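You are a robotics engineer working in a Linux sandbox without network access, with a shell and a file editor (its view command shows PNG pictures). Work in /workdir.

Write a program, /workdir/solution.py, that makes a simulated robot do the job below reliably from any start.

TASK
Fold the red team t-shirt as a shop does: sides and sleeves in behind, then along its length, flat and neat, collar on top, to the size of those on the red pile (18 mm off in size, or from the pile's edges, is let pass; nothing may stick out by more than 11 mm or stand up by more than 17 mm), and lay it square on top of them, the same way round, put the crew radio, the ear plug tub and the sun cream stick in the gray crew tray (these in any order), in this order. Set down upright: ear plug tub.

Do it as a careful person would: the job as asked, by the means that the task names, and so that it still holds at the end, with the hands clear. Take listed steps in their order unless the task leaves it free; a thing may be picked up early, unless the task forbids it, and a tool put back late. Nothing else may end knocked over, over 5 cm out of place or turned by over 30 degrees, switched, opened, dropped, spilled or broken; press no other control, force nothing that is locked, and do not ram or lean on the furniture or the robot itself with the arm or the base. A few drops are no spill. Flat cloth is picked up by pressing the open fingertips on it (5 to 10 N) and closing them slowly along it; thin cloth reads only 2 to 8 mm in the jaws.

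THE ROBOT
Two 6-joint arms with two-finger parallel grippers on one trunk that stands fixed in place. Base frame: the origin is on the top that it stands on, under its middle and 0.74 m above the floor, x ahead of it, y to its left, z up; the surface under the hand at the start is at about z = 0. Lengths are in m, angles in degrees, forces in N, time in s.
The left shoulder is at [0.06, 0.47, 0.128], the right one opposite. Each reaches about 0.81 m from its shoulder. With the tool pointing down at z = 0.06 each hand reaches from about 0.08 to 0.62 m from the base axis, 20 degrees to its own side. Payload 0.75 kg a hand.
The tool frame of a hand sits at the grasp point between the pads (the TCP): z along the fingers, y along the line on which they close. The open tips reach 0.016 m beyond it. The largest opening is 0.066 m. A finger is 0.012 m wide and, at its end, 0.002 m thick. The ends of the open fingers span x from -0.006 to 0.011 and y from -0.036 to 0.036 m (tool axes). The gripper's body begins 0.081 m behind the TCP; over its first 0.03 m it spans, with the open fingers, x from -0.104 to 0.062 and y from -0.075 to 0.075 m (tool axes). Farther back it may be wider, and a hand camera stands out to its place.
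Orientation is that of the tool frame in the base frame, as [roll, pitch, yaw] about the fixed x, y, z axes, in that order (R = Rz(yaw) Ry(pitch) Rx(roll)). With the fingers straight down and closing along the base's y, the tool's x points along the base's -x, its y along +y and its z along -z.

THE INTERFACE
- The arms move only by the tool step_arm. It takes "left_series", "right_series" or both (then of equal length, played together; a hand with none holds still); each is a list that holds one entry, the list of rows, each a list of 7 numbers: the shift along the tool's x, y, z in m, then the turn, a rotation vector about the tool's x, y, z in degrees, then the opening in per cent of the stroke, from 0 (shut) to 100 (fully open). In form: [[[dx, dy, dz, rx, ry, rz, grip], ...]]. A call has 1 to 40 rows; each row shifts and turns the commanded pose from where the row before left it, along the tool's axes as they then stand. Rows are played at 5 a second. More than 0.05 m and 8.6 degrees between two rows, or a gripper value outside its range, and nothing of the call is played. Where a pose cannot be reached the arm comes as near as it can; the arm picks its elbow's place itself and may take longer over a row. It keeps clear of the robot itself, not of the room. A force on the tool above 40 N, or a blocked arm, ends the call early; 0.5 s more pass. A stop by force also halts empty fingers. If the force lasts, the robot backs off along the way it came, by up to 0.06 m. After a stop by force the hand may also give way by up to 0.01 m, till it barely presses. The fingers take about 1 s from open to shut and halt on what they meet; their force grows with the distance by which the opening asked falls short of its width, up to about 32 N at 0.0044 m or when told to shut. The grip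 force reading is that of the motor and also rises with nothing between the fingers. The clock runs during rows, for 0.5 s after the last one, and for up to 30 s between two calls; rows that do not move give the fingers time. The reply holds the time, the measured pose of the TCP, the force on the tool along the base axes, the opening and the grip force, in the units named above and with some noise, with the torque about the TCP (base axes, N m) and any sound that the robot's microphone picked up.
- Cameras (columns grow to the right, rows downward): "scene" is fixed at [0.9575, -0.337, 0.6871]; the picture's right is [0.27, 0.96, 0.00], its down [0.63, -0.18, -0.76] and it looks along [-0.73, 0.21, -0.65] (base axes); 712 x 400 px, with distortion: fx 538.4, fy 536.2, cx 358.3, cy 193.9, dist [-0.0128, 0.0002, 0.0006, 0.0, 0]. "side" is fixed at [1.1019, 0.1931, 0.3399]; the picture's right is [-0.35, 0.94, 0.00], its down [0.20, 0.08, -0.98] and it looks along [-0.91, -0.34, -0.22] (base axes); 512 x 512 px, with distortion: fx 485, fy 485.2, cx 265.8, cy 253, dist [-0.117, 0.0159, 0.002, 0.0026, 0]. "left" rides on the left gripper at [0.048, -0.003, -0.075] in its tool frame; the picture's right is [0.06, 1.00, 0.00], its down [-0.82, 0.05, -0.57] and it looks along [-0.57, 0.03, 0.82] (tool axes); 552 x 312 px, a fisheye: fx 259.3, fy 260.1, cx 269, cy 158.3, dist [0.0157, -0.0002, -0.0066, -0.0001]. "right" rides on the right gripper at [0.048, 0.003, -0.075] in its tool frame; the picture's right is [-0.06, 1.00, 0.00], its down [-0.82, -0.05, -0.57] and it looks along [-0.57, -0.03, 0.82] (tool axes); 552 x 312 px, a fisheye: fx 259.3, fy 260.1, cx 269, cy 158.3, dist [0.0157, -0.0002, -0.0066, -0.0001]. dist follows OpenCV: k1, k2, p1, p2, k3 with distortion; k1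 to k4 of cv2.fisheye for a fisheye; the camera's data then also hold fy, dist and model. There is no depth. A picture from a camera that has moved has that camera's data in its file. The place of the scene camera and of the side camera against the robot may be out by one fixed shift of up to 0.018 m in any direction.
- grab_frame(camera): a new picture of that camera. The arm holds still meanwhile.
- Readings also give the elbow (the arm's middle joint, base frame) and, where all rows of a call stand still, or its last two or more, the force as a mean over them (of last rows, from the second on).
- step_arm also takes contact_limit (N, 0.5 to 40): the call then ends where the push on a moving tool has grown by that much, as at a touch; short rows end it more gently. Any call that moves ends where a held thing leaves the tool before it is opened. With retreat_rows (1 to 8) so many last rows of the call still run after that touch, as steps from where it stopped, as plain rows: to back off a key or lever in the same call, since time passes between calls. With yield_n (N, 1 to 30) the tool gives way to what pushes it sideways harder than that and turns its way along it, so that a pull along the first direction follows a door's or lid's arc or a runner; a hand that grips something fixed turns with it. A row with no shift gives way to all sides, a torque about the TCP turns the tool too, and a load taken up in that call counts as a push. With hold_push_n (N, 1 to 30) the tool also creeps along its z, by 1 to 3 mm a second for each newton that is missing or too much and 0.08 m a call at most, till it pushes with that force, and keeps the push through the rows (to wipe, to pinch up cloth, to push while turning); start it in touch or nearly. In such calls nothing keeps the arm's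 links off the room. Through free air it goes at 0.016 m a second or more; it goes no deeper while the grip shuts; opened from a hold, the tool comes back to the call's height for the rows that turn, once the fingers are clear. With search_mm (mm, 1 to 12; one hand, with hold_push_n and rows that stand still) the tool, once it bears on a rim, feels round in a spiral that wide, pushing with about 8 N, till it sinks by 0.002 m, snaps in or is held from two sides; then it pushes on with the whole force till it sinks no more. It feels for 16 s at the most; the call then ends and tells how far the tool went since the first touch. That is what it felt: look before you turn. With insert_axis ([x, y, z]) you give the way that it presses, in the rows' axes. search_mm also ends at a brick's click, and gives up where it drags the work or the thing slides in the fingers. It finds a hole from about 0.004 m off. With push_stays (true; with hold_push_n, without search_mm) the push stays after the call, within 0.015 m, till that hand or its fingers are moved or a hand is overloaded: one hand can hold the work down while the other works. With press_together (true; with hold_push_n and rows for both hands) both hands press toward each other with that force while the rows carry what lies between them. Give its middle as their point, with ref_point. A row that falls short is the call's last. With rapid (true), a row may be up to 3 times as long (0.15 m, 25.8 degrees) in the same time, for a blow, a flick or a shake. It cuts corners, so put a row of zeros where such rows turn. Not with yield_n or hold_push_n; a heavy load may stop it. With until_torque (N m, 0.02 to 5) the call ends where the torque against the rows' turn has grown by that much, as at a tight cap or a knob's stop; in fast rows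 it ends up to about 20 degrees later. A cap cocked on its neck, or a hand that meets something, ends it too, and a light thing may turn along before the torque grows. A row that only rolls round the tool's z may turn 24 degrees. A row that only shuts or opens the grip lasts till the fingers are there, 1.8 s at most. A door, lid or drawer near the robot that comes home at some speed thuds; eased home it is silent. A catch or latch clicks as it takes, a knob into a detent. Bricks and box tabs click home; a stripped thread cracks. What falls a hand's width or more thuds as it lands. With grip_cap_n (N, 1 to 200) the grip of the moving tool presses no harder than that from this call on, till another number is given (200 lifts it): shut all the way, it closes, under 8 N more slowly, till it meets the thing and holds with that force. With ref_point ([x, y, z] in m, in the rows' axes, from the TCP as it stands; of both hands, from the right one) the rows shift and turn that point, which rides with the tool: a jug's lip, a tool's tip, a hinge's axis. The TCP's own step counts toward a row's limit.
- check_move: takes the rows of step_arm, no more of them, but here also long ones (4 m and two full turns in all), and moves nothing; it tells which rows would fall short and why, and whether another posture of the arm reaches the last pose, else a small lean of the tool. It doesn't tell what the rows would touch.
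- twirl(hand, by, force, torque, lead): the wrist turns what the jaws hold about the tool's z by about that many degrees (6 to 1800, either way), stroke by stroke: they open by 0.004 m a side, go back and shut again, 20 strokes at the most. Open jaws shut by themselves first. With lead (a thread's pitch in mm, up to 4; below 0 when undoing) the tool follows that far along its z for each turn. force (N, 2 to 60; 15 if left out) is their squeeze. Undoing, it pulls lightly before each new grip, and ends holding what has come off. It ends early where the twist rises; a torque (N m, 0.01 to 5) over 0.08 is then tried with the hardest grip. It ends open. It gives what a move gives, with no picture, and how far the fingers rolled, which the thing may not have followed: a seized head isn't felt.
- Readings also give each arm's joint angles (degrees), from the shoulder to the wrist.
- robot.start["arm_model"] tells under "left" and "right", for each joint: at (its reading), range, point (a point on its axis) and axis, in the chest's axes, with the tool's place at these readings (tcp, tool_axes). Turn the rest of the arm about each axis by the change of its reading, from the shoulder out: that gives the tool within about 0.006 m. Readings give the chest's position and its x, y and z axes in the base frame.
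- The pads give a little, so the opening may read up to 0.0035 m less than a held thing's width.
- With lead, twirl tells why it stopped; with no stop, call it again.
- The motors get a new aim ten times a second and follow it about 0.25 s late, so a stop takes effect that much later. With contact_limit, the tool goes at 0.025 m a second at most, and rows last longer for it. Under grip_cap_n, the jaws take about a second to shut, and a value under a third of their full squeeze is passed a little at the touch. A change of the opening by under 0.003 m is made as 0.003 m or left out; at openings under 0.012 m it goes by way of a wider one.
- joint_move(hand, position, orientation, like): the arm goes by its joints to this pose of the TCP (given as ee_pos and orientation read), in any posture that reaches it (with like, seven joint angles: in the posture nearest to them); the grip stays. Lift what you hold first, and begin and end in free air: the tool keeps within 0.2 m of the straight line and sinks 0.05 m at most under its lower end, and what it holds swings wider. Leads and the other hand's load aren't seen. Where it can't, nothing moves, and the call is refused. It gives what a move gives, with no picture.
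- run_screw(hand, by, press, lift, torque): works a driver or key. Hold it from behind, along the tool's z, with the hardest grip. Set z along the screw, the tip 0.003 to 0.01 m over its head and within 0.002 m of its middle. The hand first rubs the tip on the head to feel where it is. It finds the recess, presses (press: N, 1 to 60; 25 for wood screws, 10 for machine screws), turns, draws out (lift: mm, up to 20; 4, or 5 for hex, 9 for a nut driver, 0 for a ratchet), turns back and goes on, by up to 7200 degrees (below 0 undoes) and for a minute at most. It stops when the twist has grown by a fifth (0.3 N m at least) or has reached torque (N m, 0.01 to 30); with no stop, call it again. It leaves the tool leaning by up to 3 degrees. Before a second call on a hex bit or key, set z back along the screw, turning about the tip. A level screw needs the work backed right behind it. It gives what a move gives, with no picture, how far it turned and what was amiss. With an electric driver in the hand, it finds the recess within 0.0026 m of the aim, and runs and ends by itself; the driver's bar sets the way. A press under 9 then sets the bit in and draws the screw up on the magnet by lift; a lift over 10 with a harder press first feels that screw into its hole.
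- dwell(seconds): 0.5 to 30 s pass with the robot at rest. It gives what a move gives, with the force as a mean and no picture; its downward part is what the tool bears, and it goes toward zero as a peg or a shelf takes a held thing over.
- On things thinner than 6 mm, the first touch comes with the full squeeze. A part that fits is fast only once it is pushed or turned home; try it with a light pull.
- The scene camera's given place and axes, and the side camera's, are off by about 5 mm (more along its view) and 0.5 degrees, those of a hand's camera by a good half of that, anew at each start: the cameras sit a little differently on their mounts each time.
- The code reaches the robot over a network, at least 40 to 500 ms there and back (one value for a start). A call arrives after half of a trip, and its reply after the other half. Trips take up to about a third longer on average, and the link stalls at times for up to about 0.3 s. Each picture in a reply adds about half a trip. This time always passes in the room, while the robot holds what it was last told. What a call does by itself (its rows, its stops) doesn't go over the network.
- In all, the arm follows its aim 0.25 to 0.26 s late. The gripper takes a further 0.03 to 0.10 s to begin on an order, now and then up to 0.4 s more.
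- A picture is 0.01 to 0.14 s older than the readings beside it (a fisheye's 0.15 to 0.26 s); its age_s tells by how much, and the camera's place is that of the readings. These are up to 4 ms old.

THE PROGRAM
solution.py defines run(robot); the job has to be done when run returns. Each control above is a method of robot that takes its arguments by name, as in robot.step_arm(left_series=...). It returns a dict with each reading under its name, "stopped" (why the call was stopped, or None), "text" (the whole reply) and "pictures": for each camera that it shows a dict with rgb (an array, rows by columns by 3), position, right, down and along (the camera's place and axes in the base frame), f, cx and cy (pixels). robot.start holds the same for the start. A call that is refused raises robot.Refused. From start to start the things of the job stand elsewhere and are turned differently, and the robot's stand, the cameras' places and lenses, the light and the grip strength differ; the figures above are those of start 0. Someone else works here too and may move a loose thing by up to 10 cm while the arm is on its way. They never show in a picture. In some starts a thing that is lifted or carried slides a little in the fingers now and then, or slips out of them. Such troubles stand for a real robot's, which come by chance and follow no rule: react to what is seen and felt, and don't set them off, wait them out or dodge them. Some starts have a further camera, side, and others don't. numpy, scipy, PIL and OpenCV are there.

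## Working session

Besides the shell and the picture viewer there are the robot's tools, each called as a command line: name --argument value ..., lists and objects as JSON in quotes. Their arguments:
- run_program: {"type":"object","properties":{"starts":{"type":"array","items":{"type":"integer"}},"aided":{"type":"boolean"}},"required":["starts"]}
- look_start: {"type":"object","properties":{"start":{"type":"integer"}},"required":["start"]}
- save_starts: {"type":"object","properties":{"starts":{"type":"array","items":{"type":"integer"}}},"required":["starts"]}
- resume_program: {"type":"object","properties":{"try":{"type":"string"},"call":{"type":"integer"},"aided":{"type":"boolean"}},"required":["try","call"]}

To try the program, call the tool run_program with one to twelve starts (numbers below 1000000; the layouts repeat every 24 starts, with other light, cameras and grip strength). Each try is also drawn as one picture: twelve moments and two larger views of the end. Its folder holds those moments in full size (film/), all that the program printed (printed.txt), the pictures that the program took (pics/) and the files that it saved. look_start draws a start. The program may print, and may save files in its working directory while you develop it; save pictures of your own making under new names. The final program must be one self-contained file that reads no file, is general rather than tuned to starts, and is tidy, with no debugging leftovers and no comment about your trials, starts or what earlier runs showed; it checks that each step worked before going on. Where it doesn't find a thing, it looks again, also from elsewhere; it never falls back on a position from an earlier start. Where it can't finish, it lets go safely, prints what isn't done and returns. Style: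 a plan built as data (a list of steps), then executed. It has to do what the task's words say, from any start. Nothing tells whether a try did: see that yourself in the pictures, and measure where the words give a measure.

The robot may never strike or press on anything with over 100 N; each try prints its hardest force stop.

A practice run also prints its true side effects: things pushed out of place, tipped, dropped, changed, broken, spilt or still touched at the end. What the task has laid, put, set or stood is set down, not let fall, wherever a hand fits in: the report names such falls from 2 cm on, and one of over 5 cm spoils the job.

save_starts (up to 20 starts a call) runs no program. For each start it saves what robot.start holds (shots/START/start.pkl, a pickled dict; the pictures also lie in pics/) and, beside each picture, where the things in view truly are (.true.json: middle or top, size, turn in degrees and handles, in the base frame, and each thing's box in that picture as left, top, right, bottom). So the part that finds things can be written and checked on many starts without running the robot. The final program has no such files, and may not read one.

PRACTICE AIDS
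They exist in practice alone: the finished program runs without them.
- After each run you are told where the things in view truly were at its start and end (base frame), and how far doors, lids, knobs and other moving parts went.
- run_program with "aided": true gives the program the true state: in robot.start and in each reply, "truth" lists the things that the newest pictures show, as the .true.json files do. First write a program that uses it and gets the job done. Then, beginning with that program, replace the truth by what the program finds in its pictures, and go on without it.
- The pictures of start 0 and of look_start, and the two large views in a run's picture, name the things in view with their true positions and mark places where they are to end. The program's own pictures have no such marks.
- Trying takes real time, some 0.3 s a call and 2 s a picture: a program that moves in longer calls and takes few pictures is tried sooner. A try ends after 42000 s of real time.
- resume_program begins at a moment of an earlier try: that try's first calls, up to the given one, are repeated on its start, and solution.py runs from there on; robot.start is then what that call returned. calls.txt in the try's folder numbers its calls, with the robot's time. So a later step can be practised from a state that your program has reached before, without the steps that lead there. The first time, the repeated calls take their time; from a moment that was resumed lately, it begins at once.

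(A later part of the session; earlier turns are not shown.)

```bash
cd /workdir; cat src/00_head.py src/10_geometry.py src/20_arm.py src/80_plan.py src/90_run.py
```

```text
"""Fold the team t-shirt, lay it on the pile and put the crew's things in the tray."""
import re
from collections import namedtuple
from dataclasses import astuple, dataclass, field, replace
from itertools import takewhile

import cv2
import numpy as np
from scipy import ndimage, optimize
from scipy.spatial.transform import Rotation

HANDS = ("left", "right")
UP = np.array([0.0, 0.0, 1.0])


class Failed(Exception):
    """A step did not work."""


class Blocked(Failed):
    """The robot ended a move early."""


class Moved(Failed):
    """A thing has been moved since it was last seen, so the step has to begin again."""


# ---------------------------------------------------------------- geometry

def turn(vector):
    """Rotation matrix of a rotation vector in degrees."""
    return cv2.Rodrigues(np.radians(np.asarray(vector, float)))[0]


def turn_of(matrix):
    """Rotation vector in degrees of a rotation matrix."""
    return Rotation.from_matrix(matrix).as_rotvec(degrees=True)


def heading(yaw):
    """Level unit vector that points yaw degrees to the left of straight ahead."""
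    return np.array([np.cos(np.radians(yaw)), np.sin(np.radians(yaw)), 0.0])


def unit(vector):
    return vector / (np.linalg.norm(vector, axis=-1, keepdims=True) + 1e-12)


def tool_axes(yaw=0.0, lean=0.0, roll=0.0):
    """Fingers down and the camera facing yaw; the tips lean ahead of it and roll to its left."""
    return turn(UP * yaw) @ turn([roll, 0, 0]) @ turn([0, -lean, 0]) @ np.diag([-1.0, 1.0, -1.0])


@dataclass
class Frame:
    """A place and a direction on the table: u runs along yaw, v to its left."""
    x: float
    y: float
    yaw: float

    def at(self, u, v, z=0.0):
        return np.array([self.x, self.y, z]) + u * heading(self.yaw) + v * heading(self.yaw + 90)

    def shifted(self, u, v=0.0):
        return Frame(*self.at(u, v)[:2], self.yaw)

    def to_table(self, points):
        return np.asarray(points) @ turn(UP * self.yaw)[:2, :2].T + [self.x, self.y]

    def to_own(self, points):
        return (np.asarray(points)[..., :2] - [self.x, self.y]) @ turn(UP * self.yaw)[:2, :2]


def off_by(frame, goal, along, aside, turned):
    """The squares of how far a frame is from a goal, each in units of what may pass."""
    return ((np.r_[goal.to_own(frame.at(0, 0)), frame.yaw - goal.yaw] / [along, aside, turned]) ** 2).sum()


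def side_distances(points, polygon):
    """The distance from each point to each side of a polygon."""
    sides = np.roll(polygon, -1, 0) - polygon
    offsets = points[:, None] - polygon[None]
    along = np.clip((offsets * sides).sum(-1) / ((sides ** 2).sum(-1) + 1e-12), 0, 1)
    return np.linalg.norm(offsets - along[..., None] * sides, axis=-1)


def points_along(polygon, count=100):
    """Evenly spaced points round a polygon."""
    closed = np.vstack([polygon, polygon[:1]])
    way = np.r_[0, np.cumsum(np.linalg.norm(np.diff(closed, axis=0), axis=1))]
    return np.stack([np.interp(np.arange(count) * way[-1] / count, way, column) for column in closed.T], 1)


def robust_fit(residuals_for, start, spread, scales):
    """Gauss-Newton fit with a Cauchy loss, held to start by a prior of the given spread.

    residuals_for(x) pairs up the data at x and returns the residual function for these pairs.
    """
    x, spread = np.array(start, float), np.asarray(spread, float)
    for scale in scales:
        residuals = residuals_for(x)
        r = residuals(x)
        jacobian = np.stack([(residuals(x + step) - r) * 1e3 for step in np.diag(spread * 1e-3)], 1)
        weighted = jacobian.T / (1 + (r / scale) ** 2) / max(scale, 1.0) ** 2
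        x -= spread * np.linalg.solve(weighted @ jacobian + np.eye(len(x)), weighted @ r + (x - start) / spread)
    return x, residuals_for(x)(x)


# ---------------------------------------------------------------- arms

UPPER_ARM, ELBOW_OFFSET, FOREARM, HAND = 0.306, 11.31, 0.300, 0.200
TIP = 0.016                     # fingertips beyond the TCP
STROKE = 0.066
WRIST_REACH = 0.594             # from the shoulder, short of a stretched arm
WRIST_BEND = 124.5              # short of that joint's end
BASE_CLEARANCE = 0.18           # of the gripper's body from the shoulder's axis
ROW_TIME, ROW_SHIFT, ROW_TURN, ROWS_PER_CALL = 0.2, 0.049, 8.4, 40
TRAVEL = 0.22                   # speed through free air

# Where a hand is to be: the point between the fingertips, the tool's axes, the opening.
Pose = namedtuple("Pose", "tip axes opening", defaults=(None, None, None))
Stop = namedtuple("Stop", "reason rows_left")


class Arm:
    """One arm: its kinematics, the errors of its readings, and the sag and friction of its joints."""

    # Joint offsets (degrees), shift of the base, shift and turn of the camera on its mount.
    ERROR_SPREAD = np.array([0.7, 0.4, 0.5, 2, 2, 4, 0.005, 0.002, 0.002, 0.002, 0.002, 0.002, 0.3, 0.3, 0.3])

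    def __init__(self, name):
        self.name = name
        self.side = 1 if name == "left" else -1
        self.shoulder = np.array([0.06, 0.47 * self.side, 0.128])
        self.rest_pose = Pose(np.array([0.24, 0.36 * self.side, 0.24]), tool_axes(), STROKE)
        self.errors = np.zeros(len(self.ERROR_SPREAD))
        self.aim = None             # the TCP pose that the robot was last told
        self.aim_guessed = True
        self.pose = None            # the true pose that this aim is meant to give
        self.trend = np.zeros(6)    # the way in which each joint last moved, -1 to 1

    def forward(self, q):
        """TCP and tool axes for joint angles in degrees."""
        waist = turn(UP * q[0])
        forearm = waist @ turn([0, q[1] + q[2], 0])
        axes = forearm @ turn(UP * q[3]) @ turn([0, q[4], 0]) @ turn(UP * q[5])
        upper = waist @ turn([0, q[1] + ELBOW_OFFSET, 0])
        return self.shoulder + UPPER_ARM * upper[:, 2] + FOREARM * forearm[:, 2] + HAND * axes[:, 2], axes

    def inverse(self, tcp, axes):
        wrist = tcp - HAND * axes[:, 2] - self.shoulder
        bend = np.arccos(np.clip((wrist @ wrist - UPPER_ARM ** 2 - FOREARM ** 2) / (2 * UPPER_ARM * FOREARM), -1, 1))
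        upper = (np.arctan2(np.hypot(*wrist[:2]), wrist[2])
                 - np.arctan2(FOREARM * np.sin(bend), UPPER_ARM + FOREARM * np.cos(bend)))
        waist, upper, bend = np.degrees([np.arctan2(wrist[1], wrist[0]), upper, bend])
        m = (turn(UP * waist) @ turn([0, upper + bend, 0])).T @ axes
        wrist_angles = np.arctan2(m[1, 2], m[0, 2]), np.arccos(np.clip(m[2, 2], -1, 1)), np.arctan2(m[2, 1], -m[2, 0])
        return np.array([waist, upper - ELBOW_OFFSET, bend + ELBOW_OFFSET, *np.degrees(wrist_angles)])

    def read(self, reply):
        """TCP and tool axes as the motors tell them."""
        return (np.array(reply[self.name + "_ee_pos"]),
                Rotation.from_euler("xyz", reply[self.name + "_orientation"], degrees=True).as_matrix())

    def true_tcp(self, q, errors=None):
        errors = self.errors if errors is None else errors
        tcp, axes = self.forward(q + errors[:6])
        return tcp + errors[6:9], axes

    def true_pose(self, reply):
        tcp, axes = self.true_tcp(self.inverse(*self.read(reply)))
        return Pose(tcp + TIP * axes[:, 2], axes, reply[self.name + "_width"])

    def joints_for(self, pose):
        return self.inverse(pose.tip - TIP * pose.axes[:, 2] - self.errors[6:9], pose.axes) - self.errors[:6]

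    def stretch(self, tip, axes):
        return np.linalg.norm(tip - (TIP + HAND) * axes[:, 2] - self.errors[6:9] - self.shoulder)

    def joints_allow(self, pose):
        return self.stretch(pose.tip, pose.axes) <= WRIST_REACH and self.joints_for(pose)[4] <= WRIST_BEND

    def reaches(self, pose):
        """Whether the joints allow a pose near the table, with the gripper clear of the arm's base."""
        body = pose.tip - 0.1 * pose.axes[:, 2] - self.shoulder
        return self.joints_allow(pose) and np.hypot(*body[:2]) > BASE_CLEARANCE

    def within_reach(self, pose):
        """The pose, tilted about the fingertips just as far as it takes to reach it."""
        outward = unit(pose.tip - self.shoulder)
        for _ in range(360):
            if self.joints_allow(pose):
                return pose
            pose = pose._replace(axes=turn(0.25 * unit(np.cross(pose.axes[:, 2], outward))) @ pose.axes)
        raise Failed(f"the {self.name} hand cannot reach {np.round(pose.tip, 2)}")

    def lean_to_reach(self, tip, yaw):
        """The least lean with which the fingertips get to tip, or else come nearest."""
        return min(range(46), key=lambda lean: max(self.stretch(tip, tool_axes(yaw, lean)), WRIST_REACH - 0.008))

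    def aim_for(self, q):
        """The TCP pose to command so that the joints come to rest at q despite sag and friction."""
        upper, forearm = np.sin(np.radians([q[1] + ELBOW_OFFSET, q[1] + q[2]]))
        direction = self.forward(q)[1][:, 2]
        ahead, aside = direction @ heading(q[0]), direction @ heading(q[0] + 90)
        sag = np.array([0, 0.16 + 0.8 * upper + 0.63 * forearm + 0.18 * ahead, 0.28 * forearm + 0.2 * ahead,
                        -0.45 * aside * forearm, 0, 0])
        friction = np.array([0.07, 0.12 + 0.5 * abs(sag[1]), 0.28 + 0.3 * abs(sag[2]), 0.13, 0.18, 0.14])
        return self.forward(q - sag + friction * self.trend)

    def row_to(self, pose, rapid):
        """The step_arm row that leads to pose; the arm's state is carried on to it."""
        q = self.joints_for(pose)
        self.trend = np.clip(self.trend + (q - self.joints_for(self.pose)) / 0.1, -1, 1)
        tcp, axes = self.aim_for(q)
        shift, rotation = self.aim[1].T @ (tcp - self.aim[0]), turn_of(self.aim[1].T @ axes)
        for part, limit in ((shift, ROW_SHIFT), (rotation, ROW_TURN)):
            part *= min(1.0, limit * (3 if rapid else 1) / (np.linalg.norm(part) + 1e-12))
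        self.aim, self.pose = (self.aim[0] + self.aim[1] @ shift, self.aim[1] @ turn(rotation)), pose
        return [float(value) for value in (*shift, *rotation, np.clip(100 * pose.opening / STROKE, 0, 100))]


def between(a, b, share):
    return Pose(a.tip + share * (b.tip - a.tip), a.axes @ turn(share * turn_of(a.axes.T @ b.axes)), b.opening)


class Rig:
    """The robot, moved by true fingertip poses in the base frame."""

    def __init__(self, robot):
        self.robot = robot
        self.reply = robot.start
        self.arms = {name: Arm(name) for name in HANDS}
        self.scene_errors = np.zeros(6)
        for arm in self.arms.values():
            self.resume_from_reading(arm)

    def resume_from_reading(self, arm):
        opening = arm.pose.opening if arm.pose else self.width(arm.name)
        arm.trend, arm.pose = np.zeros(6), arm.true_pose(self.reply)._replace(opening=opening)
        arm.aim, arm.aim_guessed = arm.aim_for(arm.inverse(*arm.read(self.reply))), True

    def where(self, hand):
        return self.arms[hand].true_pose(self.reply)

    def width(self, hand):
        return self.reply[hand + "_width"]

    def jump(self, hand, pose):
        """Go through free air by the joints, which also makes the commanded pose known exactly."""
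        arm = self.arms[hand]
        joints = arm.joints_for(pose)
        tcp, axes = arm.forward(joints)
        angles = Rotation.from_matrix(axes).as_euler("xyz", degrees=True)
        try:
            self.reply = self.robot.joint_move(hand=hand, position=tcp.tolist(), orientation=angles.tolist(),
                                               like=np.insert(joints, 2, 0).tolist())
        except self.robot.Refused:
            return self.move({hand: [pose._replace(opening=None)]}, speed=TRAVEL)
        arm.aim, arm.aim_guessed, arm.trend = (tcp, axes), False, np.zeros(6)
        arm.pose = pose._replace(opening=arm.pose.opening)
        if self.reply["stopped"]:
            self.resume_from_reading(arm)
            raise Failed(f"the {hand} arm was stopped: {self.reply['stopped']}")

    def route(self, ways, speed=0.15, turn_speed=35.0, rest=0, start=None):
        """One pose a row for each hand, straight from way point to way point, the hands in step.

        What a way point leaves out stays as it was.
        """
        rows = {hand: [start[hand][-1] if start else self.arms[hand].pose] for hand in ways}
        for points in zip(*ways.values()):
            legs = {hand: (rows[hand][-1], Pose(*(old if new is None else new
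                                                  for old, new in zip(rows[hand][-1], point))))
                    for hand, point in zip(ways, points)}
            seconds = max(max(np.linalg.norm(b.tip - a.tip) / speed,
                              np.linalg.norm(turn_of(a.axes.T @ b.axes)) / turn_speed) for a, b in legs.values())
            count = max(1, int(np.ceil(seconds / ROW_TIME - 0.01)))
            for hand, (a, b) in legs.items():
                rows[hand] += [between(a, b, (i + 1) / count) for i in range(count)]
        return {hand: (start[hand] if start else []) + poses[1:] + poses[-1:] * rest for hand, poses in rows.items()}

    def play(self, rows, **options):
        """Play one pose a row. Returns the Stop if the robot ends early."""
        rows = {hand: [self.arms[hand].within_reach(pose) for pose in poses] for hand, poses in rows.items()}
        for first in range(0, len(next(iter(rows.values()))), ROWS_PER_CALL):
            series = {hand + "_series": [[self.arms[hand].row_to(pose, options.get("rapid"))
                                          for pose in poses[first:first + ROWS_PER_CALL]]] for hand, poses in rows.items()}
            self.reply = self.robot.step_arm(**series, **options)
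            reason = self.reply["stopped"] or ("out of reach" if "out of reach" in self.reply["text"] else None)
            if reason:
                for hand in rows:
                    self.resume_from_reading(self.arms[hand])
                row = re.search(r"row (\d+)", reason)
                played = first + max(1, int(row[1]) - 1 if row else 0)
                return Stop(reason, {hand: poses[played:] for hand, poses in rows.items()})
        return None

    def run(self, rows, **options):
        stop = self.play(rows, **options)
        if stop:
            raise Blocked(f"the move ended early: {stop.reason}")

    def move(self, ways, **pace):
        self.run(self.route(ways, **pace))

    def park(self, hands=HANDS):
        self.move({hand: [self.arms[hand].rest_pose] for hand in hands}, speed=TRAVEL)
        for hand in hands:
            if self.arms[hand].aim_guessed:
                self.jump(hand, self.arms[hand].rest_pose)

    def look(self, camera):
        picture = self.robot.grab_frame(camera=camera)["pictures"][camera]
        return View(self, camera, picture)


# ---------------------------------------------------------------- the plan

@dataclass
class Job:
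    """The robot and what has been seen of the things."""
    rig: Rig
    shirt: Shirt = None
    pile: Frame = None
    pile_home: Frame = None
    push_lift: float = 0.0          # of the fingertips, after they have caught on the table
    push_extra: float = 0.0         # added to the next push, after one that did not move the pile
    tray: Frame = None
    places: dict = field(default_factory=dict)


Step = namedtuple("Step", "name what action arguments needs")

PLAN = [
    Step("shirt", "find the open shirt", find_open_shirt, (), None),
    Step("pile", "find the pile", note_pile, (), "shirt"),
    Step("right", "fold the right side and sleeve in behind", fold_side, (-1,), "pile"),
    Step("left", "fold the left side and sleeve in behind", fold_side, (1,), "right"),
    Step("length", "fold the shirt along its length", fold_length, (), "left"),
    Step("fetch", "bring the pile within reach of both hands", fetch_pile, (), "length"),
    Step("lay", "lay the shirt square on the pile", lay_on_pile, (), "fetch"),
    Step("smooth", "smooth the shirt flat and square on the pile", smooth_shirt, (), "lay"),
    Step("return", "push the pile back to its place", return_pile, (), "length"),
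    Step("stick", "put the sun cream stick in the tray", put_in_tray, (STICK,), "shirt"),
    Step("tub", "stand the ear plug tub in the tray", put_in_tray, (TUB,), "shirt"),
    Step("radio", "put the crew radio in the tray", put_in_tray, (RADIO,), "shirt"),
    Step("tray", "see that all three are in the tray", check_tray, (), "shirt"),
]


def let_go(rig):
    """Lower what the hands hold, open them and bring them clear."""
    for hand, arm in rig.arms.items():
        try:
            if arm.pose.opening == 0 and rig.width(hand) >= CLOTH_IN_JAWS:
                rig.play(rig.route({hand: [Pose(arm.pose.tip * [1, 1, 0] + 0.01 * UP)]}, speed=0.05), contact_limit=12)
            raise_hand(rig, hand)
            rig.jump(hand, arm.rest_pose)
        except (Failed, rig.robot.Refused) as trouble:
            print(f"The {hand} hand could not be brought clear: {trouble}")


def perform(job, step, tries=3):
    try:
        step.action(job, *step.arguments)
    except Moved:
        if tries == 1:
            raise
        perform(job, step, tries - 1)


def run(robot):
    job, done = Job(Rig(robot)), {None}
    for step in PLAN:
        if step.needs not in done:
            print(f"Not done: {step.what}")
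            continue
        try:
            perform(job, step)
            done.add(step.name)
        except (Failed, robot.Refused) as trouble:
            print(f"Not done: {step.what} ({trouble})")
            let_go(job.rig)
```

```bash
cd /workdir; cat src/30_vision.py; sed -n 1,100p src/40_calibrate.py; cat dev/x_st.py; cat dev/b.sh; cat dev/runner.py
```

```text
# ---------------------------------------------------------------- pictures

Colour = namedtuple("Colour", "hue hue_spread saturation value dark_channel contrast")
RED = Colour(-3, 13, (0.36, 1), (0.15, 2), 1, 1.25)
ORANGE = Colour(18, 7, (0.5, 1), (0.25, 2), 2, 1.7)
YELLOW = Colour(49, 10, (0.45, 1), (0.3, 2), 2, 1.3)
BLUE = Colour(225, 25, (0.33, 1), (0.16, 2), 0, 1.7)
GRAY = Colour(222, 45, (0.04, 0.25), (0.22, 0.8), 1, 1.15)


class View:
    """A picture with its camera, whose place is corrected by what is known of the errors."""

    def __init__(self, rig, camera, picture):
        self.rig, self.camera, self.picture = rig, camera, picture
        rgb = cv2.GaussianBlur(picture["rgb"].astype(np.float32), (0, 0), 0.8)
        self.rgb = rgb / np.median(rgb[rgb.min(-1) >= np.percentile(rgb.min(-1), 85)], 0)   # the table is white
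        self.hsv = cv2.cvtColor(self.rgb, cv2.COLOR_RGB2HSV)
        self.given = (np.asarray(picture["position"], float),
                      np.column_stack([picture["right"], picture["down"], picture["along"]]))
        if camera in HANDS:
            arm = rig.arms[camera]
            tcp, axes = arm.read(rig.reply)
            self.joints = arm.inverse(tcp, axes)
            self.given = axes.T @ (self.given[0] - tcp), axes.T @ self.given[1]
        self.focal = np.array([picture["f"], picture.get("fy", picture["f"])])
        self.centre = np.array([picture["cx"], picture["cy"]])
        self.lens = np.asarray(picture.get("dist", np.zeros(5)), float)
        self.fisheye = picture.get("model") == "fisheye"

    def place(self, errors=None):
        """The camera's true position and axes."""
        position, axes = self.given
        if self.camera not in HANDS:
            errors = self.rig.scene_errors if errors is None else errors
            return position + errors[:3], axes @ turn(errors[3:])
        arm = self.rig.arms[self.camera]
        errors = arm.errors if errors is None else errors
        tcp, tool = arm.true_tcp(self.joints, errors)
        return tcp + tool @ (position + errors[9:12]), tool @ turn(errors[12:15]) @ axes

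    def rays(self, pixels):
        """Unit rays through pixels, in the camera's axes."""
        flat = (np.asarray(pixels, float).reshape(-1, 2) - self.centre) / self.focal
        if not len(flat):
            return np.zeros((0, 3))
        if not self.fisheye:
            flat = cv2.undistortPoints(flat[:, None], np.eye(3), self.lens)[:, 0]
            return unit(np.c_[flat, np.ones(len(flat))])
        angle = radius = np.linalg.norm(flat, axis=1)
        for _ in range(6):
            angle = radius / np.polyval([*self.lens[3::-1], 1], angle ** 2)
        return np.c_[unit(flat) * np.sin(angle)[:, None], np.cos(angle)]

    def pixels(self, points):
        """Pixels of points in the base frame; far outside the picture for those behind the camera."""
        position, axes = self.place()
        own = (np.asarray(points, float) - position) @ axes
        angle = np.arctan2(np.linalg.norm(own[..., :2], axis=-1), own[..., 2])[..., None]
        if self.fisheye:
            flat = unit(own[..., :2]) * angle * np.polyval([*self.lens[3::-1], 1], angle ** 2)
        else:
            k1, k2, p1, p2, k3 = self.lens
            a, b = np.moveaxis(own[..., :2] / np.maximum(own[..., 2:], 1e-3), -1, 0)
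            r2 = a * a + b * b
            gain = np.polyval([k3, k2, k1, 1], r2)
            flat = np.stack([a * gain + 2 * p1 * a * b + p2 * (r2 + 2 * a * a),
                             b * gain + 2 * p2 * a * b + p1 * (r2 + 2 * b * b)], -1)
        return np.where(angle < (1.3 if self.fisheye else 0.85), flat * self.focal + self.centre, -1e4)

    def on_level(self, rays, z, errors=None):
        """Where rays meet the level z."""
        position, axes = self.place(errors)
        rays = rays @ axes.T
        return position[:2] + rays[:, :2] * ((z - position[2]) / np.minimum(rays[:, 2], -0.02))[:, None]

    def sample(self, image, points):
        """Values of an image of this view at points of the base frame; 0 outside it."""
        pixels = self.pixels(points).astype(np.float32)
        return cv2.remap(image.astype(np.float32), pixels[..., 0], pixels[..., 1], cv2.INTER_LINEAR)

    def pale(self):
        return (self.hsv[..., 1] < 0.2) & (self.hsv[..., 2] > 0.45)

    def mask(self, colour):
        """Where the picture has this colour, with what the colour encloses."""
        hue, saturation, value = np.moveaxis(self.hsv, -1, 0)
        inside = np.abs((hue - colour.hue + 180) % 360 - 180) < colour.hue_spread
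        for level, (low, high) in ((saturation, colour.saturation), (value, colour.value)):
            inside &= (low <= level) & (level <= high)
        return ndimage.binary_fill_holes(ndimage.binary_opening(inside))

    def edge(self, colour):
        """Pixels, to a fraction, where a colour ends against something paler, and their outward ways."""
        mask = self.mask(colour)
        contours = cv2.findContours(mask.astype(np.uint8), cv2.RETR_EXTERNAL, cv2.CHAIN_APPROX_NONE)[0]
        pixels = np.vstack([np.zeros((0, 2), int)] + [c[:, 0] for c in contours if len(c) > 30])
        slope = np.gradient(cv2.GaussianBlur(mask.astype(np.float32), (0, 0), 2.0))
        outward = -unit(np.stack(slope[::-1], -1)[pixels[:, 1], pixels[:, 0]])
        steps = np.arange(-5, 6.01, 0.25)
        across = pixels[:, None] + steps[:, None] * outward[:, None]
        light = ndimage.map_coordinates(self.rgb[..., colour.dark_channel], [across[..., 1], across[..., 0]], order=1)
        inside, outside = light[:, :8], light[:, -10:]
        clear = ((outside.mean(1) > np.maximum(0.33, colour.contrast * inside.mean(1))) & (inside.min(1) > 0)
                 & (outside.min(1) > 0.8 * outside.mean(1)))
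        rise = np.gradient(light, axis=1)
        rise = np.maximum(rise - 0.5 * rise.max(1, keepdims=True), 0)
        return (pixels + outward * ((rise * steps).sum(1) / (rise.sum(1) + 1e-9))[:, None])[clear], outward[clear]


def look_from(rig, poses):
    """Bring the hands to these poses and take a picture with each."""
    rig.move({hand: [pose] for hand, pose in poses.items()}, speed=TRAVEL, rest=2)
    return [rig.look(hand) for hand in poses]


# ---------------------------------------------------------------- outlines
# An outline has one row for each corner, clockwise as seen from above:
# its place, and the lowest and highest level at which the thing is that wide.

Fit = namedtuple("Fit", "values misfit seen")


def prism(corners, low, high):
    return np.c_[corners, np.broadcast_to([low, high], (len(corners), 2))]


def placed(outline, frame):
    return np.c_[frame.to_table(outline[:, :2]), outline[:, 2:]]


def match_outline(views, colour, outline, yaws, taken=()):
    """The rough place of a large thing and how well it matches there, 1 at best.

    It is not sought inside the outlines that other things have taken.
    """
    step, corner, half = 0.005, np.array([-0.5, -1.2]), 110
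    x, y = np.meshgrid(corner[0] + step * np.arange(360), corner[1] + step * np.arange(480), indexing="ij")
    grid = np.stack([x, y, np.full_like(x, outline[:, 3].mean())], -1)
    evidence = np.clip(sum(view.sample(np.where(view.mask(colour), 1, -1 * view.pale()), grid) for view in views), -1, 1)

    def filled(image, cells, value):
        return cv2.fillPoly(image, [np.round(cells[:, ::-1]).astype(np.int32)], value)

    for other in taken:
        filled(evidence, (other[:, :2] - corner) / step, -1)
    matches = []
    for yaw in yaws:
        inside = filled(np.zeros((2 * half, 2 * half), np.float32), placed(outline, Frame(0, 0, yaw))[:, :2] / step + half, 1)
        template = 2 * inside - cv2.dilate(inside, np.ones((9, 9), np.uint8))
        scores = cv2.matchTemplate(evidence, template, cv2.TM_CCORR) / np.abs(template).sum()
        cell = np.array(np.unravel_index(scores.argmax(), scores.shape))
        matches.append((Frame(*(corner + step * (cell + half)), yaw), scores.max()))
    return max(matches, key=lambda match: match[1])


def fit_outline(views, colour, outline_for, start, spread):
    """Fit the values of outline_for to where the colour ends in the views.

    Also gives the median misfit in mm and the share of the outline that is seen where it should be.
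    """
    level, edges = outline_for(start)[:, 2:].mean(), []
    for view in views:
        pixels, outward = view.edge(colour)
        rays = view.rays(pixels)
        points = view.on_level(rays, level)
        outward = unit(view.on_level(view.rays(pixels + outward), level) - points)
        keep = rays @ view.place()[1][2] < -0.5
        edges.append((view, rays[keep], points[keep], outward[keep]))

    def normals(outline):
        return unit(np.roll(outline, -1, 0) - outline)[:, 1::-1] * [-1, 1]

    def pairs_at(values):
        outline = outline_for(values)
        levels = np.minimum(outline, np.roll(outline, -1, 0))[:, 2:]
        sides, crossings = [], []
        for view, rays, points, outward in edges:
            distances = side_distances(points, outline[:, :2]) + (outward @ normals(outline[:, :2]).T < 0.7)
            keep, side = distances.min(1) < 0.035, distances.argmin(1)
            sides.append(side[keep])
            crossings.append(np.stack([view.on_level(rays[keep], z) for z in levels[side[keep]].T], 1))
        return np.concatenate(sides), np.concatenate(crossings)

    def residuals_for(values):
        side, crossings = pairs_at(values)

        def residuals(values):
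            corners = outline_for(values)[:, :2]
            return 1000 * ((crossings - corners[side, None]) * normals(corners)[side, None]).sum(-1).min(1)
        return residuals

    values, misfit = robust_fit(residuals_for, start, spread, [20, 20, 14, 10, 7, 5, 4, 3, 2, 2, 1.5, 1.5])
    close = pairs_at(values)[1][np.abs(misfit) < 4].reshape(-1, 2)
    if len(close) < 20:
        return Fit(values, np.inf, 0.0)
    gaps = np.linalg.norm(points_along(outline_for(values)[:, :2])[:, None] - close, axis=-1).min(1)
    return Fit(values, np.median(np.abs(misfit)), np.mean(gaps < 0.006))


def fit_place(views, colour, outline, guess):
    """Fit a rigid outline. The fit's values are its frame."""
    fit = fit_outline(views, colour, lambda values: placed(outline, Frame(*values)), astuple(guess), [0.03, 0.03, 20])
    return fit._replace(values=Frame(*fit.values))


# ---------------------------------------------------------------- the shirt as it lies

# One half of the shirt's pattern: u from the collar's tips to the hem, v across.
HALF_PATTERN = np.array([(0.0175, 0), (0.0155, 0.0241), (0.0088, 0.0469), (0, 0.0573), (0.0125, 0.0705),
                         (0.0503, 0.1688), (0.1198, 0.2854), (0.2239, 0.2199), (0.2067, 0.182), (0.5036, 0.182)])
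SHIRT_LENGTH, BODY_HALF_WIDTH = HALF_PATTERN[-1]
SLEEVE_HALF_WIDTH = HALF_PATTERN[:, 1].max()
SHOULDER_U = 0.025
CLOTH_Z = 0.003
FOLD_HEIGHT = 0.016


@dataclass
class Shirt:
    """The shirt on a level, with its frame between the collar's tips.

    edges holds for each side that is folded in (1 left, -1 right) how far its fold lies
    from the frame's axis at the shoulder, half way down and at the far end.
    """
    frame: Frame
    length: float = SHIRT_LENGTH
    edges: dict = field(default_factory=dict)
    skew: float = 0.0
    level: float = 0.0

    def stations(self):
        return np.linspace(SHOULDER_U, self.length, 3)

    def edge(self, side, u):
        return np.interp(u, self.stations(), self.edges[side])

    def own_outline(self):
        doubled = self.length < 0.75 * SHIRT_LENGTH
        halves = []
        for side in (1, -1):
            half = prism(HALF_PATTERN, CLOTH_Z, CLOTH_Z)
            if side in self.edges:
                top = FOLD_HEIGHT * (2 if doubled else 1) - 0.006
                half = np.vstack([half[:5], prism(np.c_[self.stations(), self.edges[side]], 0.006, top)])
            half[-1, 0] = self.length + side * self.skew
            halves.append(half * [1, side, 1, 1] + [0, 0, self.level, self.level])
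        return np.vstack([halves[0], halves[1][:0:-1]])

    def outline(self):
        return placed(self.own_outline(), self.frame)

    def values(self):
        return np.concatenate([astuple(self.frame), [self.length, self.skew], *self.edges.values()])

    def with_values(self, values):
        return replace(self, frame=Frame(*values[:3]), length=values[3], skew=values[4],
                       edges=dict(zip(self.edges, values[5:].reshape(-1, 3))))

    def centred(self):
        """The same shirt with its axis midway between two side folds."""
        if len(self.edges) < 2:
            return self
        line = np.polyfit(self.stations(), (self.edges[1] - self.edges[-1]) / 2, 1)
        frame = Frame(*self.frame.at(0, line[1])[:2], self.frame.yaw + np.degrees(line[0]))
        edges = {side: edge - side * np.polyval(line, self.stations()) for side, edge in self.edges.items()}
        return replace(self, frame=frame, edges=edges, skew=self.skew + line[0] * self.edges[1][-1])


def fit_shirt(views, guess):
    """Fit the place and the folds of a shirt. The fit's values are that shirt."""
    spread = [0.02, 0.02, 4, 0.02, 0.004] + [0.008] * 3 * len(guess.edges)
    fit = fit_outline(views, RED, lambda values: guess.with_values(values).outline(), guess.values(), spread)
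    return fit._replace(values=guess.with_values(fit.values).centred())


def find_shirt(job, expected):
    """Look at the shirt from both sides, and from elsewhere if need be, and note how it lies."""
    rig, views = job.rig, []
    for shift, height, yaw in ((0, 0.22, 90), (-0.08, 0.26, 50), (0.06, 0.18, 100)):
        poses = {}
        for hand, arm in rig.arms.items():
            v = 0.06 + (expected.edges[arm.side][1] if arm.side in expected.edges else BODY_HALF_WIDTH)
            poses[hand] = Pose(expected.frame.at(expected.length / 2 + shift, arm.side * v, height),
                               tool_axes(expected.frame.yaw - arm.side * yaw, 8), STROKE)
        views += look_from(rig, poses)
        fit = fit_shirt(views, expected)
        if fit.seen < 0.6:
            yaws = expected.frame.yaw + np.arange(-20, 21, 4)
            frame, _ = match_outline(views, RED, expected.own_outline(), yaws, [placed(PILE_OUTLINE, job.pile)])
            fit = fit_shirt(views, replace(expected, frame=frame))
        if fit.seen >= 0.6:
            job.shirt = fit.values
            return job.shirt
    raise Failed("the shirt does not have the outline that it should have")


# ---------------------------------------------------------------- calibration on the open shirt

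# Looks for the left hand, mirrored for the right: u, v, height, yaw, lean, roll.
SEARCH_LOOKS = [(0.20, 0.18, 0.24, -20, -10, 0), (0.34, 0.24, 0.26, -60, -5, 0), (0.20, 0.36, 0.28, 0, -10, 0)]
CALIBRATION_LOOKS = [(0.10, 0.14, 0.22, 0, -15, 0), (0.16, 0.20, 0.13, 35, 0, 0), (0.05, 0.06, 0.08, 0, 0, 0),
                     (0.16, 0.16, 0.12, -40, 0, 22), (0.26, 0.20, 0.17, -85, 0, 0), (0.36, 0.22, 0.10, -110, 10, 0),
                     (0.38, 0.16, 0.09, -20, 15, -20), (0.30, 0.14, 0.18, 10, 5, 0)]



def state(job, tag, pics=True):
    rig = job.rig
    if pics:
        look_from(rig, {h: Pose(job.pile.at(-0.03, a.side * 0.13, 0.2), tool_axes(job.pile.yaw - 90 * a.side, -8), STROKE) for h, a in rig.arms.items()})
        for c in VIEWS[-2:]: c['tag'] = tag; c['pile'] = astuple(job.pile.shifted(-PILE_OFFSET))
    rig.look('scene'); M = rig.robot.merged; p = job.pile.shifted(-PILE_OFFSET); t = M['red team t-shirt', False]; own = np.array(t['own_corners'])
    print(tag, 'neck', mm(p.to_own(np.array(t['neck']))), 'hem', mm(p.to_own(own[:2])), 'sleeves', mm(p.to_own(own[2:])), 'mid', mm(p.to_own(np.array(t['centre']))), 'top', mm(t['top_z']),
          'box', mm(p.to_own(np.array(t['corners']))), 'slab', [mm(p.to_own(np.array(x['centre']))) for k, x in M.items() if 'folded' in k[0] and k[1]],
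          *([] if pics else ['F', [round(rig.reply[h + '_ft_force'][2]) for h in HANDS], 'z', [mm(rig.where(h).tip[2]) for h in HANDS]]))
def swing(job, d, z, u=0.068, v=0.06, lean=38, hands=HANDS, opening=0.06):
    rig, f = job.rig, job.shirt.frame; pivot = f.shifted(0.24); a = -np.degrees(d / 0.22)
    way = [{h: Pose(replace(pivot, yaw=f.yaw + s * a).at(u - 0.24, rig.arms[h].side * v, z + r), tool_axes(f.yaw + s * a - 90 * rig.arms[h].side, lean), opening) for h in hands}
           for s, r in ((0, 0.065), (0, 0.015), (0, 0), (1, 0), (1, 0.02), (1, 0.065))]
    rig.move(in_turn(way[:2]), speed=TRAVEL); rig.move(in_turn(way[2:3]), speed=0.05, rest=1); state(job, 'down', False)
    rig.move(in_turn(way[3:5]), speed=0.04); rig.move(in_turn(way[5:]), speed=TRAVEL)
def trial(job):
    state(job, 'start'); exec(TRIAL); job.rig.park()
PLAN = [s._replace(action=trial) if s.name == 'smooth' else s for s in PLAN]
#!/bin/bash
# b.sh 'settings' [checkpoint.json] [extra.py]
cd /workdir
cat src/[0-9]*.py dev/runner.py > solution.py
if [ -n "$2" ]; then echo "CK = json.loads(r'''$(cat $2)''')" >> solution.py; python3 -c "import json;print('resume at call',json.load(open('$2'))['call'])"; fi
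echo "$1" >> solution.py
if [ -n "$3" ]; then cat $3 >> solution.py; fi
python3 -m py_compile solution.py; date

# ======================= dev runner =======================
import pickle, json, time, sys
from numpy import array
np.set_printoptions(linewidth=200, suppress=True, precision=4)
T0 = time.time(); VIEWS = []; CK = None; ONLY = None; STOP = None; SNAP = True; VERBOSE = True; SIDES = ('length', 'lay')
LOG = open('log.txt', 'w')
def P(*a):
    print(*a, file=LOG, flush=True)
    if str(a[0]).startswith(('Not done', '   REFUSED')): print(*a, flush=True)
def mm(x): return np.round(np.asarray(x, float) * 1e3).astype(int).tolist()
def fr(f): return f'({f.x*1e3:.0f},{f.y*1e3:.0f},{f.yaw:.1f})' if f else 'None'
def sh(s): return f'{fr(s.frame)} len {s.length*1e3:.0f} skew {s.skew*1e3:.0f} ' + ' '.join(f'{k}:{mm(v)}' for k, v in s.edges.items())
class Counted:
    def __init__(s, robot, n=0): s._r = robot; s.n = n; s.start = robot.start; s.Refused = robot.Refused; s.truth = robot.start.get('truth'); s.merged = {}
    def __getattr__(s, name):
        f = getattr(s._r, name)
        def g(*a, **k):
            s.n += 1
            try: r = f(*a, **k)
            except s._r.Refused as e: P('   REFUSED', name, e); raise
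            if r.get('truth'):
                s.truth = r['truth']
                if r.get('pictures'): s.merged.update({(t['name'], 'folded' in t['name'] and t['centre'][2] > 0.02): t for t in r['truth'] if 'centre' in t})
            if r.get('stopped') or 'out of reach' in r['text']: P('   STOP', s.n, name, r.get('stopped'), '|', r['text'][:300].replace('\n', ' '))
            if r.get('sound') or r.get('heard'): P('   SOUND', s.n, r.get('sound') or r.get('heard'))
            return r
        return g
def say(rig, tag, hands=HANDS):
    L = rig.reply
    P(f"   {tag} #{rig.robot.n} t={L['time_s']:.1f} " + ' | '.join(f"{h[0]} {mm(rig.where(h).tip)} e{mm(rig.where(h).tip-rig.arms[h].pose.tip)} F{np.round(L[h+'_ft_force']).astype(int).tolist()} w{L[h+'_width']*1e3:.1f}" for h in hands))
def _wrap():
    g = globals()
    pp0 = g['push_pile']
    def pp(job, face, push, longest=LONGEST_PUSH):
        P(f'   PUSH way {face.way} len {min(longest, push.length)*1e3:.0f}/{push.length*1e3:.0f} bend {push.first:.1f} {push.last:.1f} slant {push.slant:.1f} from {fr(job.pile)}'); pp0(job, face, push, longest); P('      -> pile', fr(job.pile))
    g['push_pile'] = pp
    look0, play0, fs0, fp0, st0, mo0 = Rig.look, Rig.play, g['fit_shirt'], g['fit_place'], g['spot_thing'], g['match_outline']
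    def look(rig, camera):
        v = look0(rig, camera); p, A = v.place(); c = dict(v.picture); c['position'] = p; c['right'], c['down'], c['along'] = A.T; c['name'] = camera; c['truth'] = rig.robot.truth; c['call'] = rig.robot.n
        VIEWS.append(c); return v
    def play(rig, rows, **o):
        r = play0(rig, rows, **o)
        if VERBOSE and min(p[-1].tip[2] for p in rows.values()) < 0.075 or any(rig.arms[h].pose.opening == 0 for h in rows): say(rig, sys._getframe(3).f_code.co_name[:10] if sys._getframe(2).f_code.co_name == 'move' else sys._getframe(1).f_code.co_name[:10], list(rows))
        return r
    def fs(views, guess):
        f = fs0(views, guess); P(f'   shirt guess {sh(guess)}\n   shirt fit   {sh(f.values)} misfit {f.misfit:.1f} seen {f.seen:.2f} [view {len(VIEWS)-1}]'); return f
    def fp(views, colour, outline, guess):
        f = fp0(views, colour, outline, guess); P(f"   {'pile' if colour is RED else 'tray'} guess {fr(guess)} fit {fr(f.values)} misfit {f.misfit:.1f} seen {f.seen:.2f} [view {len(VIEWS)-1}]"); return f
    def st(view, thing):
        r = st0(view, thing); P(f"   spot {thing.name} {fr(r.frame) + ('' if r.shape is thing.shapes[0] else ' LYING') if r else None} [view {len(VIEWS)-1}]"); return r
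    def mo(*a, **k):
        r = mo0(*a, **k); P(f'   match {fr(r[0])} {r[1]:.2f}'); return r
    Rig.look, Rig.play, g['fit_shirt'], g['fit_place'], g['spot_thing'], g['match_outline'] = look, play, fs, fp, st, mo
def snap(rig, cams=('scene', 'side')):
    for c in cams:
        if c in rig.robot.start['pictures'] or c == 'scene':
            try: rig.look(c)
            except rig.robot.Refused: pass
def save(job, name, done):
    rig = job.rig
    with np.printoptions(precision=17, suppress=False):
        d = dict(call=rig.robot.n, done=sorted(x for x in done if x), scene=rig.scene_errors.tolist(), job={k: repr(getattr(job, k)) for k in ('shirt', 'pile', 'pile_home')})
    for h, a in rig.arms.items():
        d[h] = dict(errors=a.errors.tolist(), aim=[x.tolist() for x in a.aim], pose=[a.pose.tip.tolist(), a.pose.axes.tolist(), float(a.pose.opening)], trend=a.trend.tolist())
    json.dump(d, open(f'ck_{name}.json', 'w'))
def load(job, d):
    rig = job.rig; rig.scene_errors = np.array(d['scene'])
    for h, a in rig.arms.items():
        e = d[h]; a.errors = np.array(e['errors']); a.aim = tuple(np.array(x) for x in e['aim']); a.pose = Pose(np.array(e['pose'][0]), np.array(e['pose'][1]), e['pose'][2]); a.trend = np.array(e['trend']); a.aim_guessed = False
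    for k, v in d['job'].items(): setattr(job, k, eval(v))
def truths(rig):
    for t in rig.robot.merged.values():
        if t['name'] == 'red team t-shirt': P('   TRUE shirt corners', [mm(p) for p in t['corners']], 'own', [mm(p) for p in t['own_corners']], 'neck', mm(t['neck']), 'top', t['top_z'])
        elif any(k in t['name'] for k in ('folded', 'pile', 'tray', 'radio', 'tub', 'stick')) and 'centre' in t: P('   TRUE', t['name'], mm(t['centre']), t.get('yaw'), t.get('tilt', ''))
def run(robot):
    _wrap()
    job, done = Job(Rig(Counted(robot, CK['call'] if CK else 0))), {None}
    if CK: load(job, CK); done |= set(CK['done'])
    for step in PLAN:
        if step.name in done or (ONLY and step.name not in ONLY): continue
        if step.needs not in done and not ONLY: P('Not done:', step.what); continue
        P(f"== {step.name} t={job.rig.reply['time_s']:.0f} real={time.time()-T0:.0f} call={job.rig.robot.n}"); VIEWS.clear(); ok = True
        try:
            perform(job, step); done.add(step.name)
        except (Failed, robot.Refused) as trouble:
            P(f'Not done: {step.what} ({trouble})'); ok = False; snap(job.rig); let_go(job.rig)
        finally:
            if step.name in SIDES and job.shirt: sides(job)
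            if SNAP and step.name not in ('shirt', 'pile', 'stick', 'tub', 'radio'): snap(job.rig); truths(job.rig)
            pickle.dump(VIEWS, open(step.name + '.pkl', 'wb')); save(job, step.name, done)
        if step.name == 'shirt' and ok: P('   open shirt', sh(job.shirt))
        if step.name == STOP or (not ok and STOP): break
    P(f"== end t={job.rig.reply['time_s']:.0f} real={time.time()-T0:.0f} call={job.rig.robot.n}")
def sides(job, near=True):
    """low views of the shirt from both sides and from the collar end"""
    rig, s = job.rig, job.shirt; f = s.frame; z = s.level + 0.035
    mid = min(s.length, 0.3) / 2
    try:
        look_from(rig, {h: Pose(f.at(mid, a.side * 0.22, z + 0.12), tool_axes(f.yaw - 90 * a.side, 0), STROKE) for h, a in rig.arms.items()})
        look_from(rig, {h: Pose(f.at(mid, a.side * 0.19, z + 0.03), tool_axes(f.yaw - 90 * a.side, 25), STROKE) for h, a in rig.arms.items()})
        rig.move({h: [Pose(f.at(mid, a.side * 0.22, z + 0.14))] for h, a in rig.arms.items()}, speed=TRAVEL)
        rig.park()
        if s.level:
            look_from(rig, {'left': Pose(f.at(-0.10, 0, z + 0.1), tool_axes(f.yaw, 0), STROKE)})
            look_from(rig, {'left': Pose(f.at(-0.09, 0, z + 0.03), tool_axes(f.yaw, 22), STROKE)})
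            rig.move({'left': [Pose(f.at(-0.09, 0, z + 0.15))]}, speed=TRAVEL); rig.park(['left'])
    except Failed as e: P('   sides failed', e)
```

```bash
cd /workdir; ls runs/144_start583/film | head -40; cat runs/144_start583/printed.txt | head; ls runs/144_start583/pics | tail -4; tail -5 runs/144_start583/calls.txt | cut -c1-300; export OMP_NUM_THREADS=1; python3 dev/so.py 140 143; cp view/a.png view/so140_143.png
```

```text
00_0s.png
01_23s.png
02_61s.png
03_82s.png
04_103s.png
05_143s.png
06_177s.png
07_253s.png
08_316s.png
09_401s.png
10_552s.png
11_600s.png
crew radio: it has been moved; trying again
330_right.json
330_right.png
332_right.json
332_right.png
284 594.2 s grab_frame
285 596.4 s step_arm
286 596.8 s grab_frame
287 598.9 s step_arm
288 599.3 s grab_frame
140/552 size 245x233 fill 0.91 beyond median edge: near,far,left,right [5, 3, 8, 7]
140/553 size 249x225 fill 0.90 beyond median edge: near,far,left,right [8, 6, 7, 11]
140/554 size 253x212 fill 0.91 beyond median edge: near,far,left,right [10, 2, 2, 7]
140/555 size 250x214 fill 0.89 beyond median edge: near,far,left,right [8, 3, 10, 10]
140/556 size 254x216 fill 0.89 beyond median edge: near,far,left,right [7, 6, 8, 9]
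140/557 size 250x211 fill 0.92 beyond median edge: near,far,left,right [8, 2, 5, 5]
140/558 size 248x211 fill 0.91 beyond median edge: near,far,left,right [5, 1, 4, 6]
140/559 size 249x225 fill 0.87 beyond median edge: near,far,left,right [7, 1, 10, 13]
140/560 size 252x209 fill 0.90 beyond median edge: near,far,left,right [13, 2, 7, 5]
140/561 size 250x216 fill 0.89 beyond median edge: near,far,left,right [6, 2, 8, 10]
140/562 size 251x222 fill 0.89 beyond median edge: near,far,left,right [10, 3, 6, 10]
140/563 size 251x226 fill 0.88 beyond median edge: near,far,left,right [7, 6, 7, 5]
143/564 size 256x228 fill 0.89 beyond median edge: near,far,left,right [5, 2, 7, 13]
143/565 size 255x219 fill 0.89 beyond median edge: near,far,left,right [10, 2, 13, 5]
143/566 size 248x212 fill 0.90 beyond median edge: near,far,left,right [9, 2, 2, 7]
143/567 size 248x211 fill 0.92 beyond median edge: near,far,left,right [6, 2, 7, 3]
143/568 size 249x212 fill 0.92 beyond median edge: near,far,left,right [5, 4, 4, 6]
143/569 size 250x209 fill 0.90 beyond median edge: near,far,left,right [6, 6, 5, 10]
143/570 size 248x212 fill 0.90 beyond median edge: near,far,left,right [6, 1, 6, 10]
143/571 size 244x222 fill 0.90 beyond median edge: near,far,left,right [7, 2, 7, 10]
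143/572 size 254x213 fill 0.89 beyond median edge: near,far,left,right [9, 3, 4, 10]
143/573 size 253x216 fill 0.91 beyond median edge: near,far,left,right [6, 4, 9, 9]
143/574 size 249x220 fill 0.88 beyond median edge: near,far,left,right [7, 3, 11, 11]
143/575 size 251x216 fill 0.90 beyond median edge: near,far,left,right [7, 3, 7, 8]
```

```bash
cd /workdir; sed -n 1,30p dev/tl.py | cut -c1-220; cat dev/rp.py | cut -c1-220; grep -n "def " dev/cam.py
```

```text
# tl.py run... : ortho of the package after length, on the pile after lay (left, right hand) and after return, in the TRUE upper slab's frame
import sys; sys.path.insert(0,'/workdir/dev')
import re,glob,json,pickle,cv2,numpy as np
from cam import project
def top(c,x,y,yaw,z,S=0.16,n=320,box=True,txt=''):
    u=np.linspace(S,-S,n); U,V=np.meshgrid(u,u,indexing='ij'); a=np.radians(yaw)
    P=np.dstack([x+U*np.cos(a)-V*np.sin(a),y+U*np.sin(a)+V*np.cos(a),np.full((n,n),z)])
    px=project(c,P).astype(np.float32); im=cv2.remap(c['rgb'],px[...,0],px[...,1],cv2.INTER_CUBIC)[:,:,::-1].copy()
    im=np.clip(255*(im/255.)**0.75,0,255).astype(np.uint8); k=n/(2*S)
    if box: cv2.polylines(im,[np.round(np.array([(-.1075,-.122),(.1075,-.122),(.1075,.122),(-.1075,.122)])*k+n/2).astype(np.int32)],True,(0,255,255),1)
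    cv2.putText(im,txt,(2,12),0,0.45,(255,0,0),1); return im
def info(d):
    step=None; o={}
    for l in open(d+'/log.txt'):
        if l.startswith('== '): step=l.split()[1]
        m=re.match(r'   TRUE folded.*(\[.*\]) (\S+)',l)
        if m and json.loads(m[1])[2]>20: o[step]=(*(np.array(json.loads(m[1])[:2])/1e3),float(m[2])-90)
        m=re.match(r'   shirt fit   \((.*?)\)',l)
        if m: o['fit'+step]=[float(x) for x in m[1].split(',')]
    return o
if __name__=='__main__':
  cols=[]
  for a in sys.argv[1:]:
    for d in sorted(glob.glob(f'/workdir/runs/{a}*')):
        o=info(d); col=[]; nm=d.split('/')[-1].replace('_start','/'); Z=np.zeros((320,320,3),np.uint8)
        ld=lambda s: pickle.load(open(f'{d}/{s}.pkl','rb'))
        try:
            v=[c for c in ld('lay') if c['name'] in ('left','right')]
        except Exception: continue
        f=o.get('fitlength') 
# offline replay of an unaided run: load(d) -> rig, views (calibrated)
import glob, json, sys, os, pickle
sys.path.insert(0,'/workdir/dev')
exec(''.join(open(f).read() for f in sorted(glob.glob('/workdir/src/[0-9]*.py'))))
np.set_printoptions(linewidth=200, suppress=True, precision=3)
def mount(h):
    s = 1 if h == 'left' else -1
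    r = unit(np.array([0.06*s, .9982, 0])); a = unit(np.array([-.5732, .0345*s, .8188])); a = unit(a - r*(a@r))
    return np.array([.0475, -.003*s, -.075]), np.column_stack([r, np.cross(a, r), a])
class FakeRig:
    def __init__(s):
        s.arms = {n: Arm(n) for n in HANDS}; s.scene_errors = np.zeros(6); s.reply = {}
        for a in s.arms.values(): a.pose = a.rest_pose
def load(d):
    rig = FakeRig(); views = []
    for f in sorted(glob.glob(d + '/pics/*.png')):
        n, cam = os.path.basename(f)[:-4].split('_')
        if n == '000' or cam == 'side': continue
        p = json.load(open(f[:-4] + '.json')); p['rgb'] = cv2.imread(f)[:, :, ::-1].copy()
        if cam in HANDS:
            mp, mA = mount(cam); A = np.column_stack([p['right'], p['down'], p['along']]); U, _, Vt = np.linalg.svd(A); T = U @ Vt @ mA.T
            rig.reply = {cam + '_ee_pos': np.array(p['position']) - T @ mp, cam + '_orientation': Rotation.from_matrix(T).as_euler('xyz', degrees=True)}
        v = View(rig, cam, p); v.n = int(n); views.append(v)
    cf = d + '/cal.pkl'
    if os.path.exists(cf): rig.scene_errors, rig.arms['left'].errors, rig.arms['right'].errors, rig.open = pickle.load(open(cf, 'rb'))
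    else:
        rough, _ = match_outline(views[:3], RED, Shirt(Frame(0, 0, 0)).own_outline(), range(-30, 31, 3))
        rig.open = astuple(calibrate(rig, views[:19], rough))
        pickle.dump((rig.scene_errors, rig.arms['left'].errors, rig.arms['right'].errors, rig.open), open(cf, 'wb'))
    return rig, views
def cam(v):
    p, A = v.place(); c = dict(v.picture); c['position'] = p; c['right'], c['down'], c['along'] = A.T; c['name'] = v.camera; return c
def tip(v):
    tcp, A = v.rig.arms[v.camera].true_tcp(v.joints); return tcp + TIP * A[:, 2], np.degrees(np.arctan2(-A[0, 1], A[1, 1]))
def mm(x): return np.round(np.asarray(x, float) * 1e3).astype(int).tolist()
def fr(f): return f'({f.x*1e3:.0f},{f.y*1e3:.0f},{f.yaw:.1f})' if f else 'None'
def sh(s): return f'{fr(s.frame)} len {s.length*1e3:.0f} skew {s.skew*1e3:.0f} ' + ' '.join(f'{k}:{mm(v)}' for k, v in s.edges.items())
if __name__ == '__main__':
    rig, views = load(glob.glob('/workdir/runs/' + sys.argv[1] + '*')[0]); print(rig.open)
    for v in views[19:]:
        if v.camera in HANDS: t, y = tip(v); print(v.n, v.camera, mm(t), round(y, 1))
2:def project(c, P):
16:def ortho(c,rgb,x0=0.0,x1=0.7,y0=-0.55,y1=0.7,z=0.003,res=0.001,grid=True):
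28:def load(png):
34:def rays(c,uv):
43:def axes(c): return np.c_[c['right'],c['down'],c['along']]
44:def redness(rgb):
47:def red_mask(rgb):
51:def edges(rgb):
66:def poly_dist(P,poly):
71:def shirt_poly(half=HALF):
73:def on_plane(pos,A,d,z):
```

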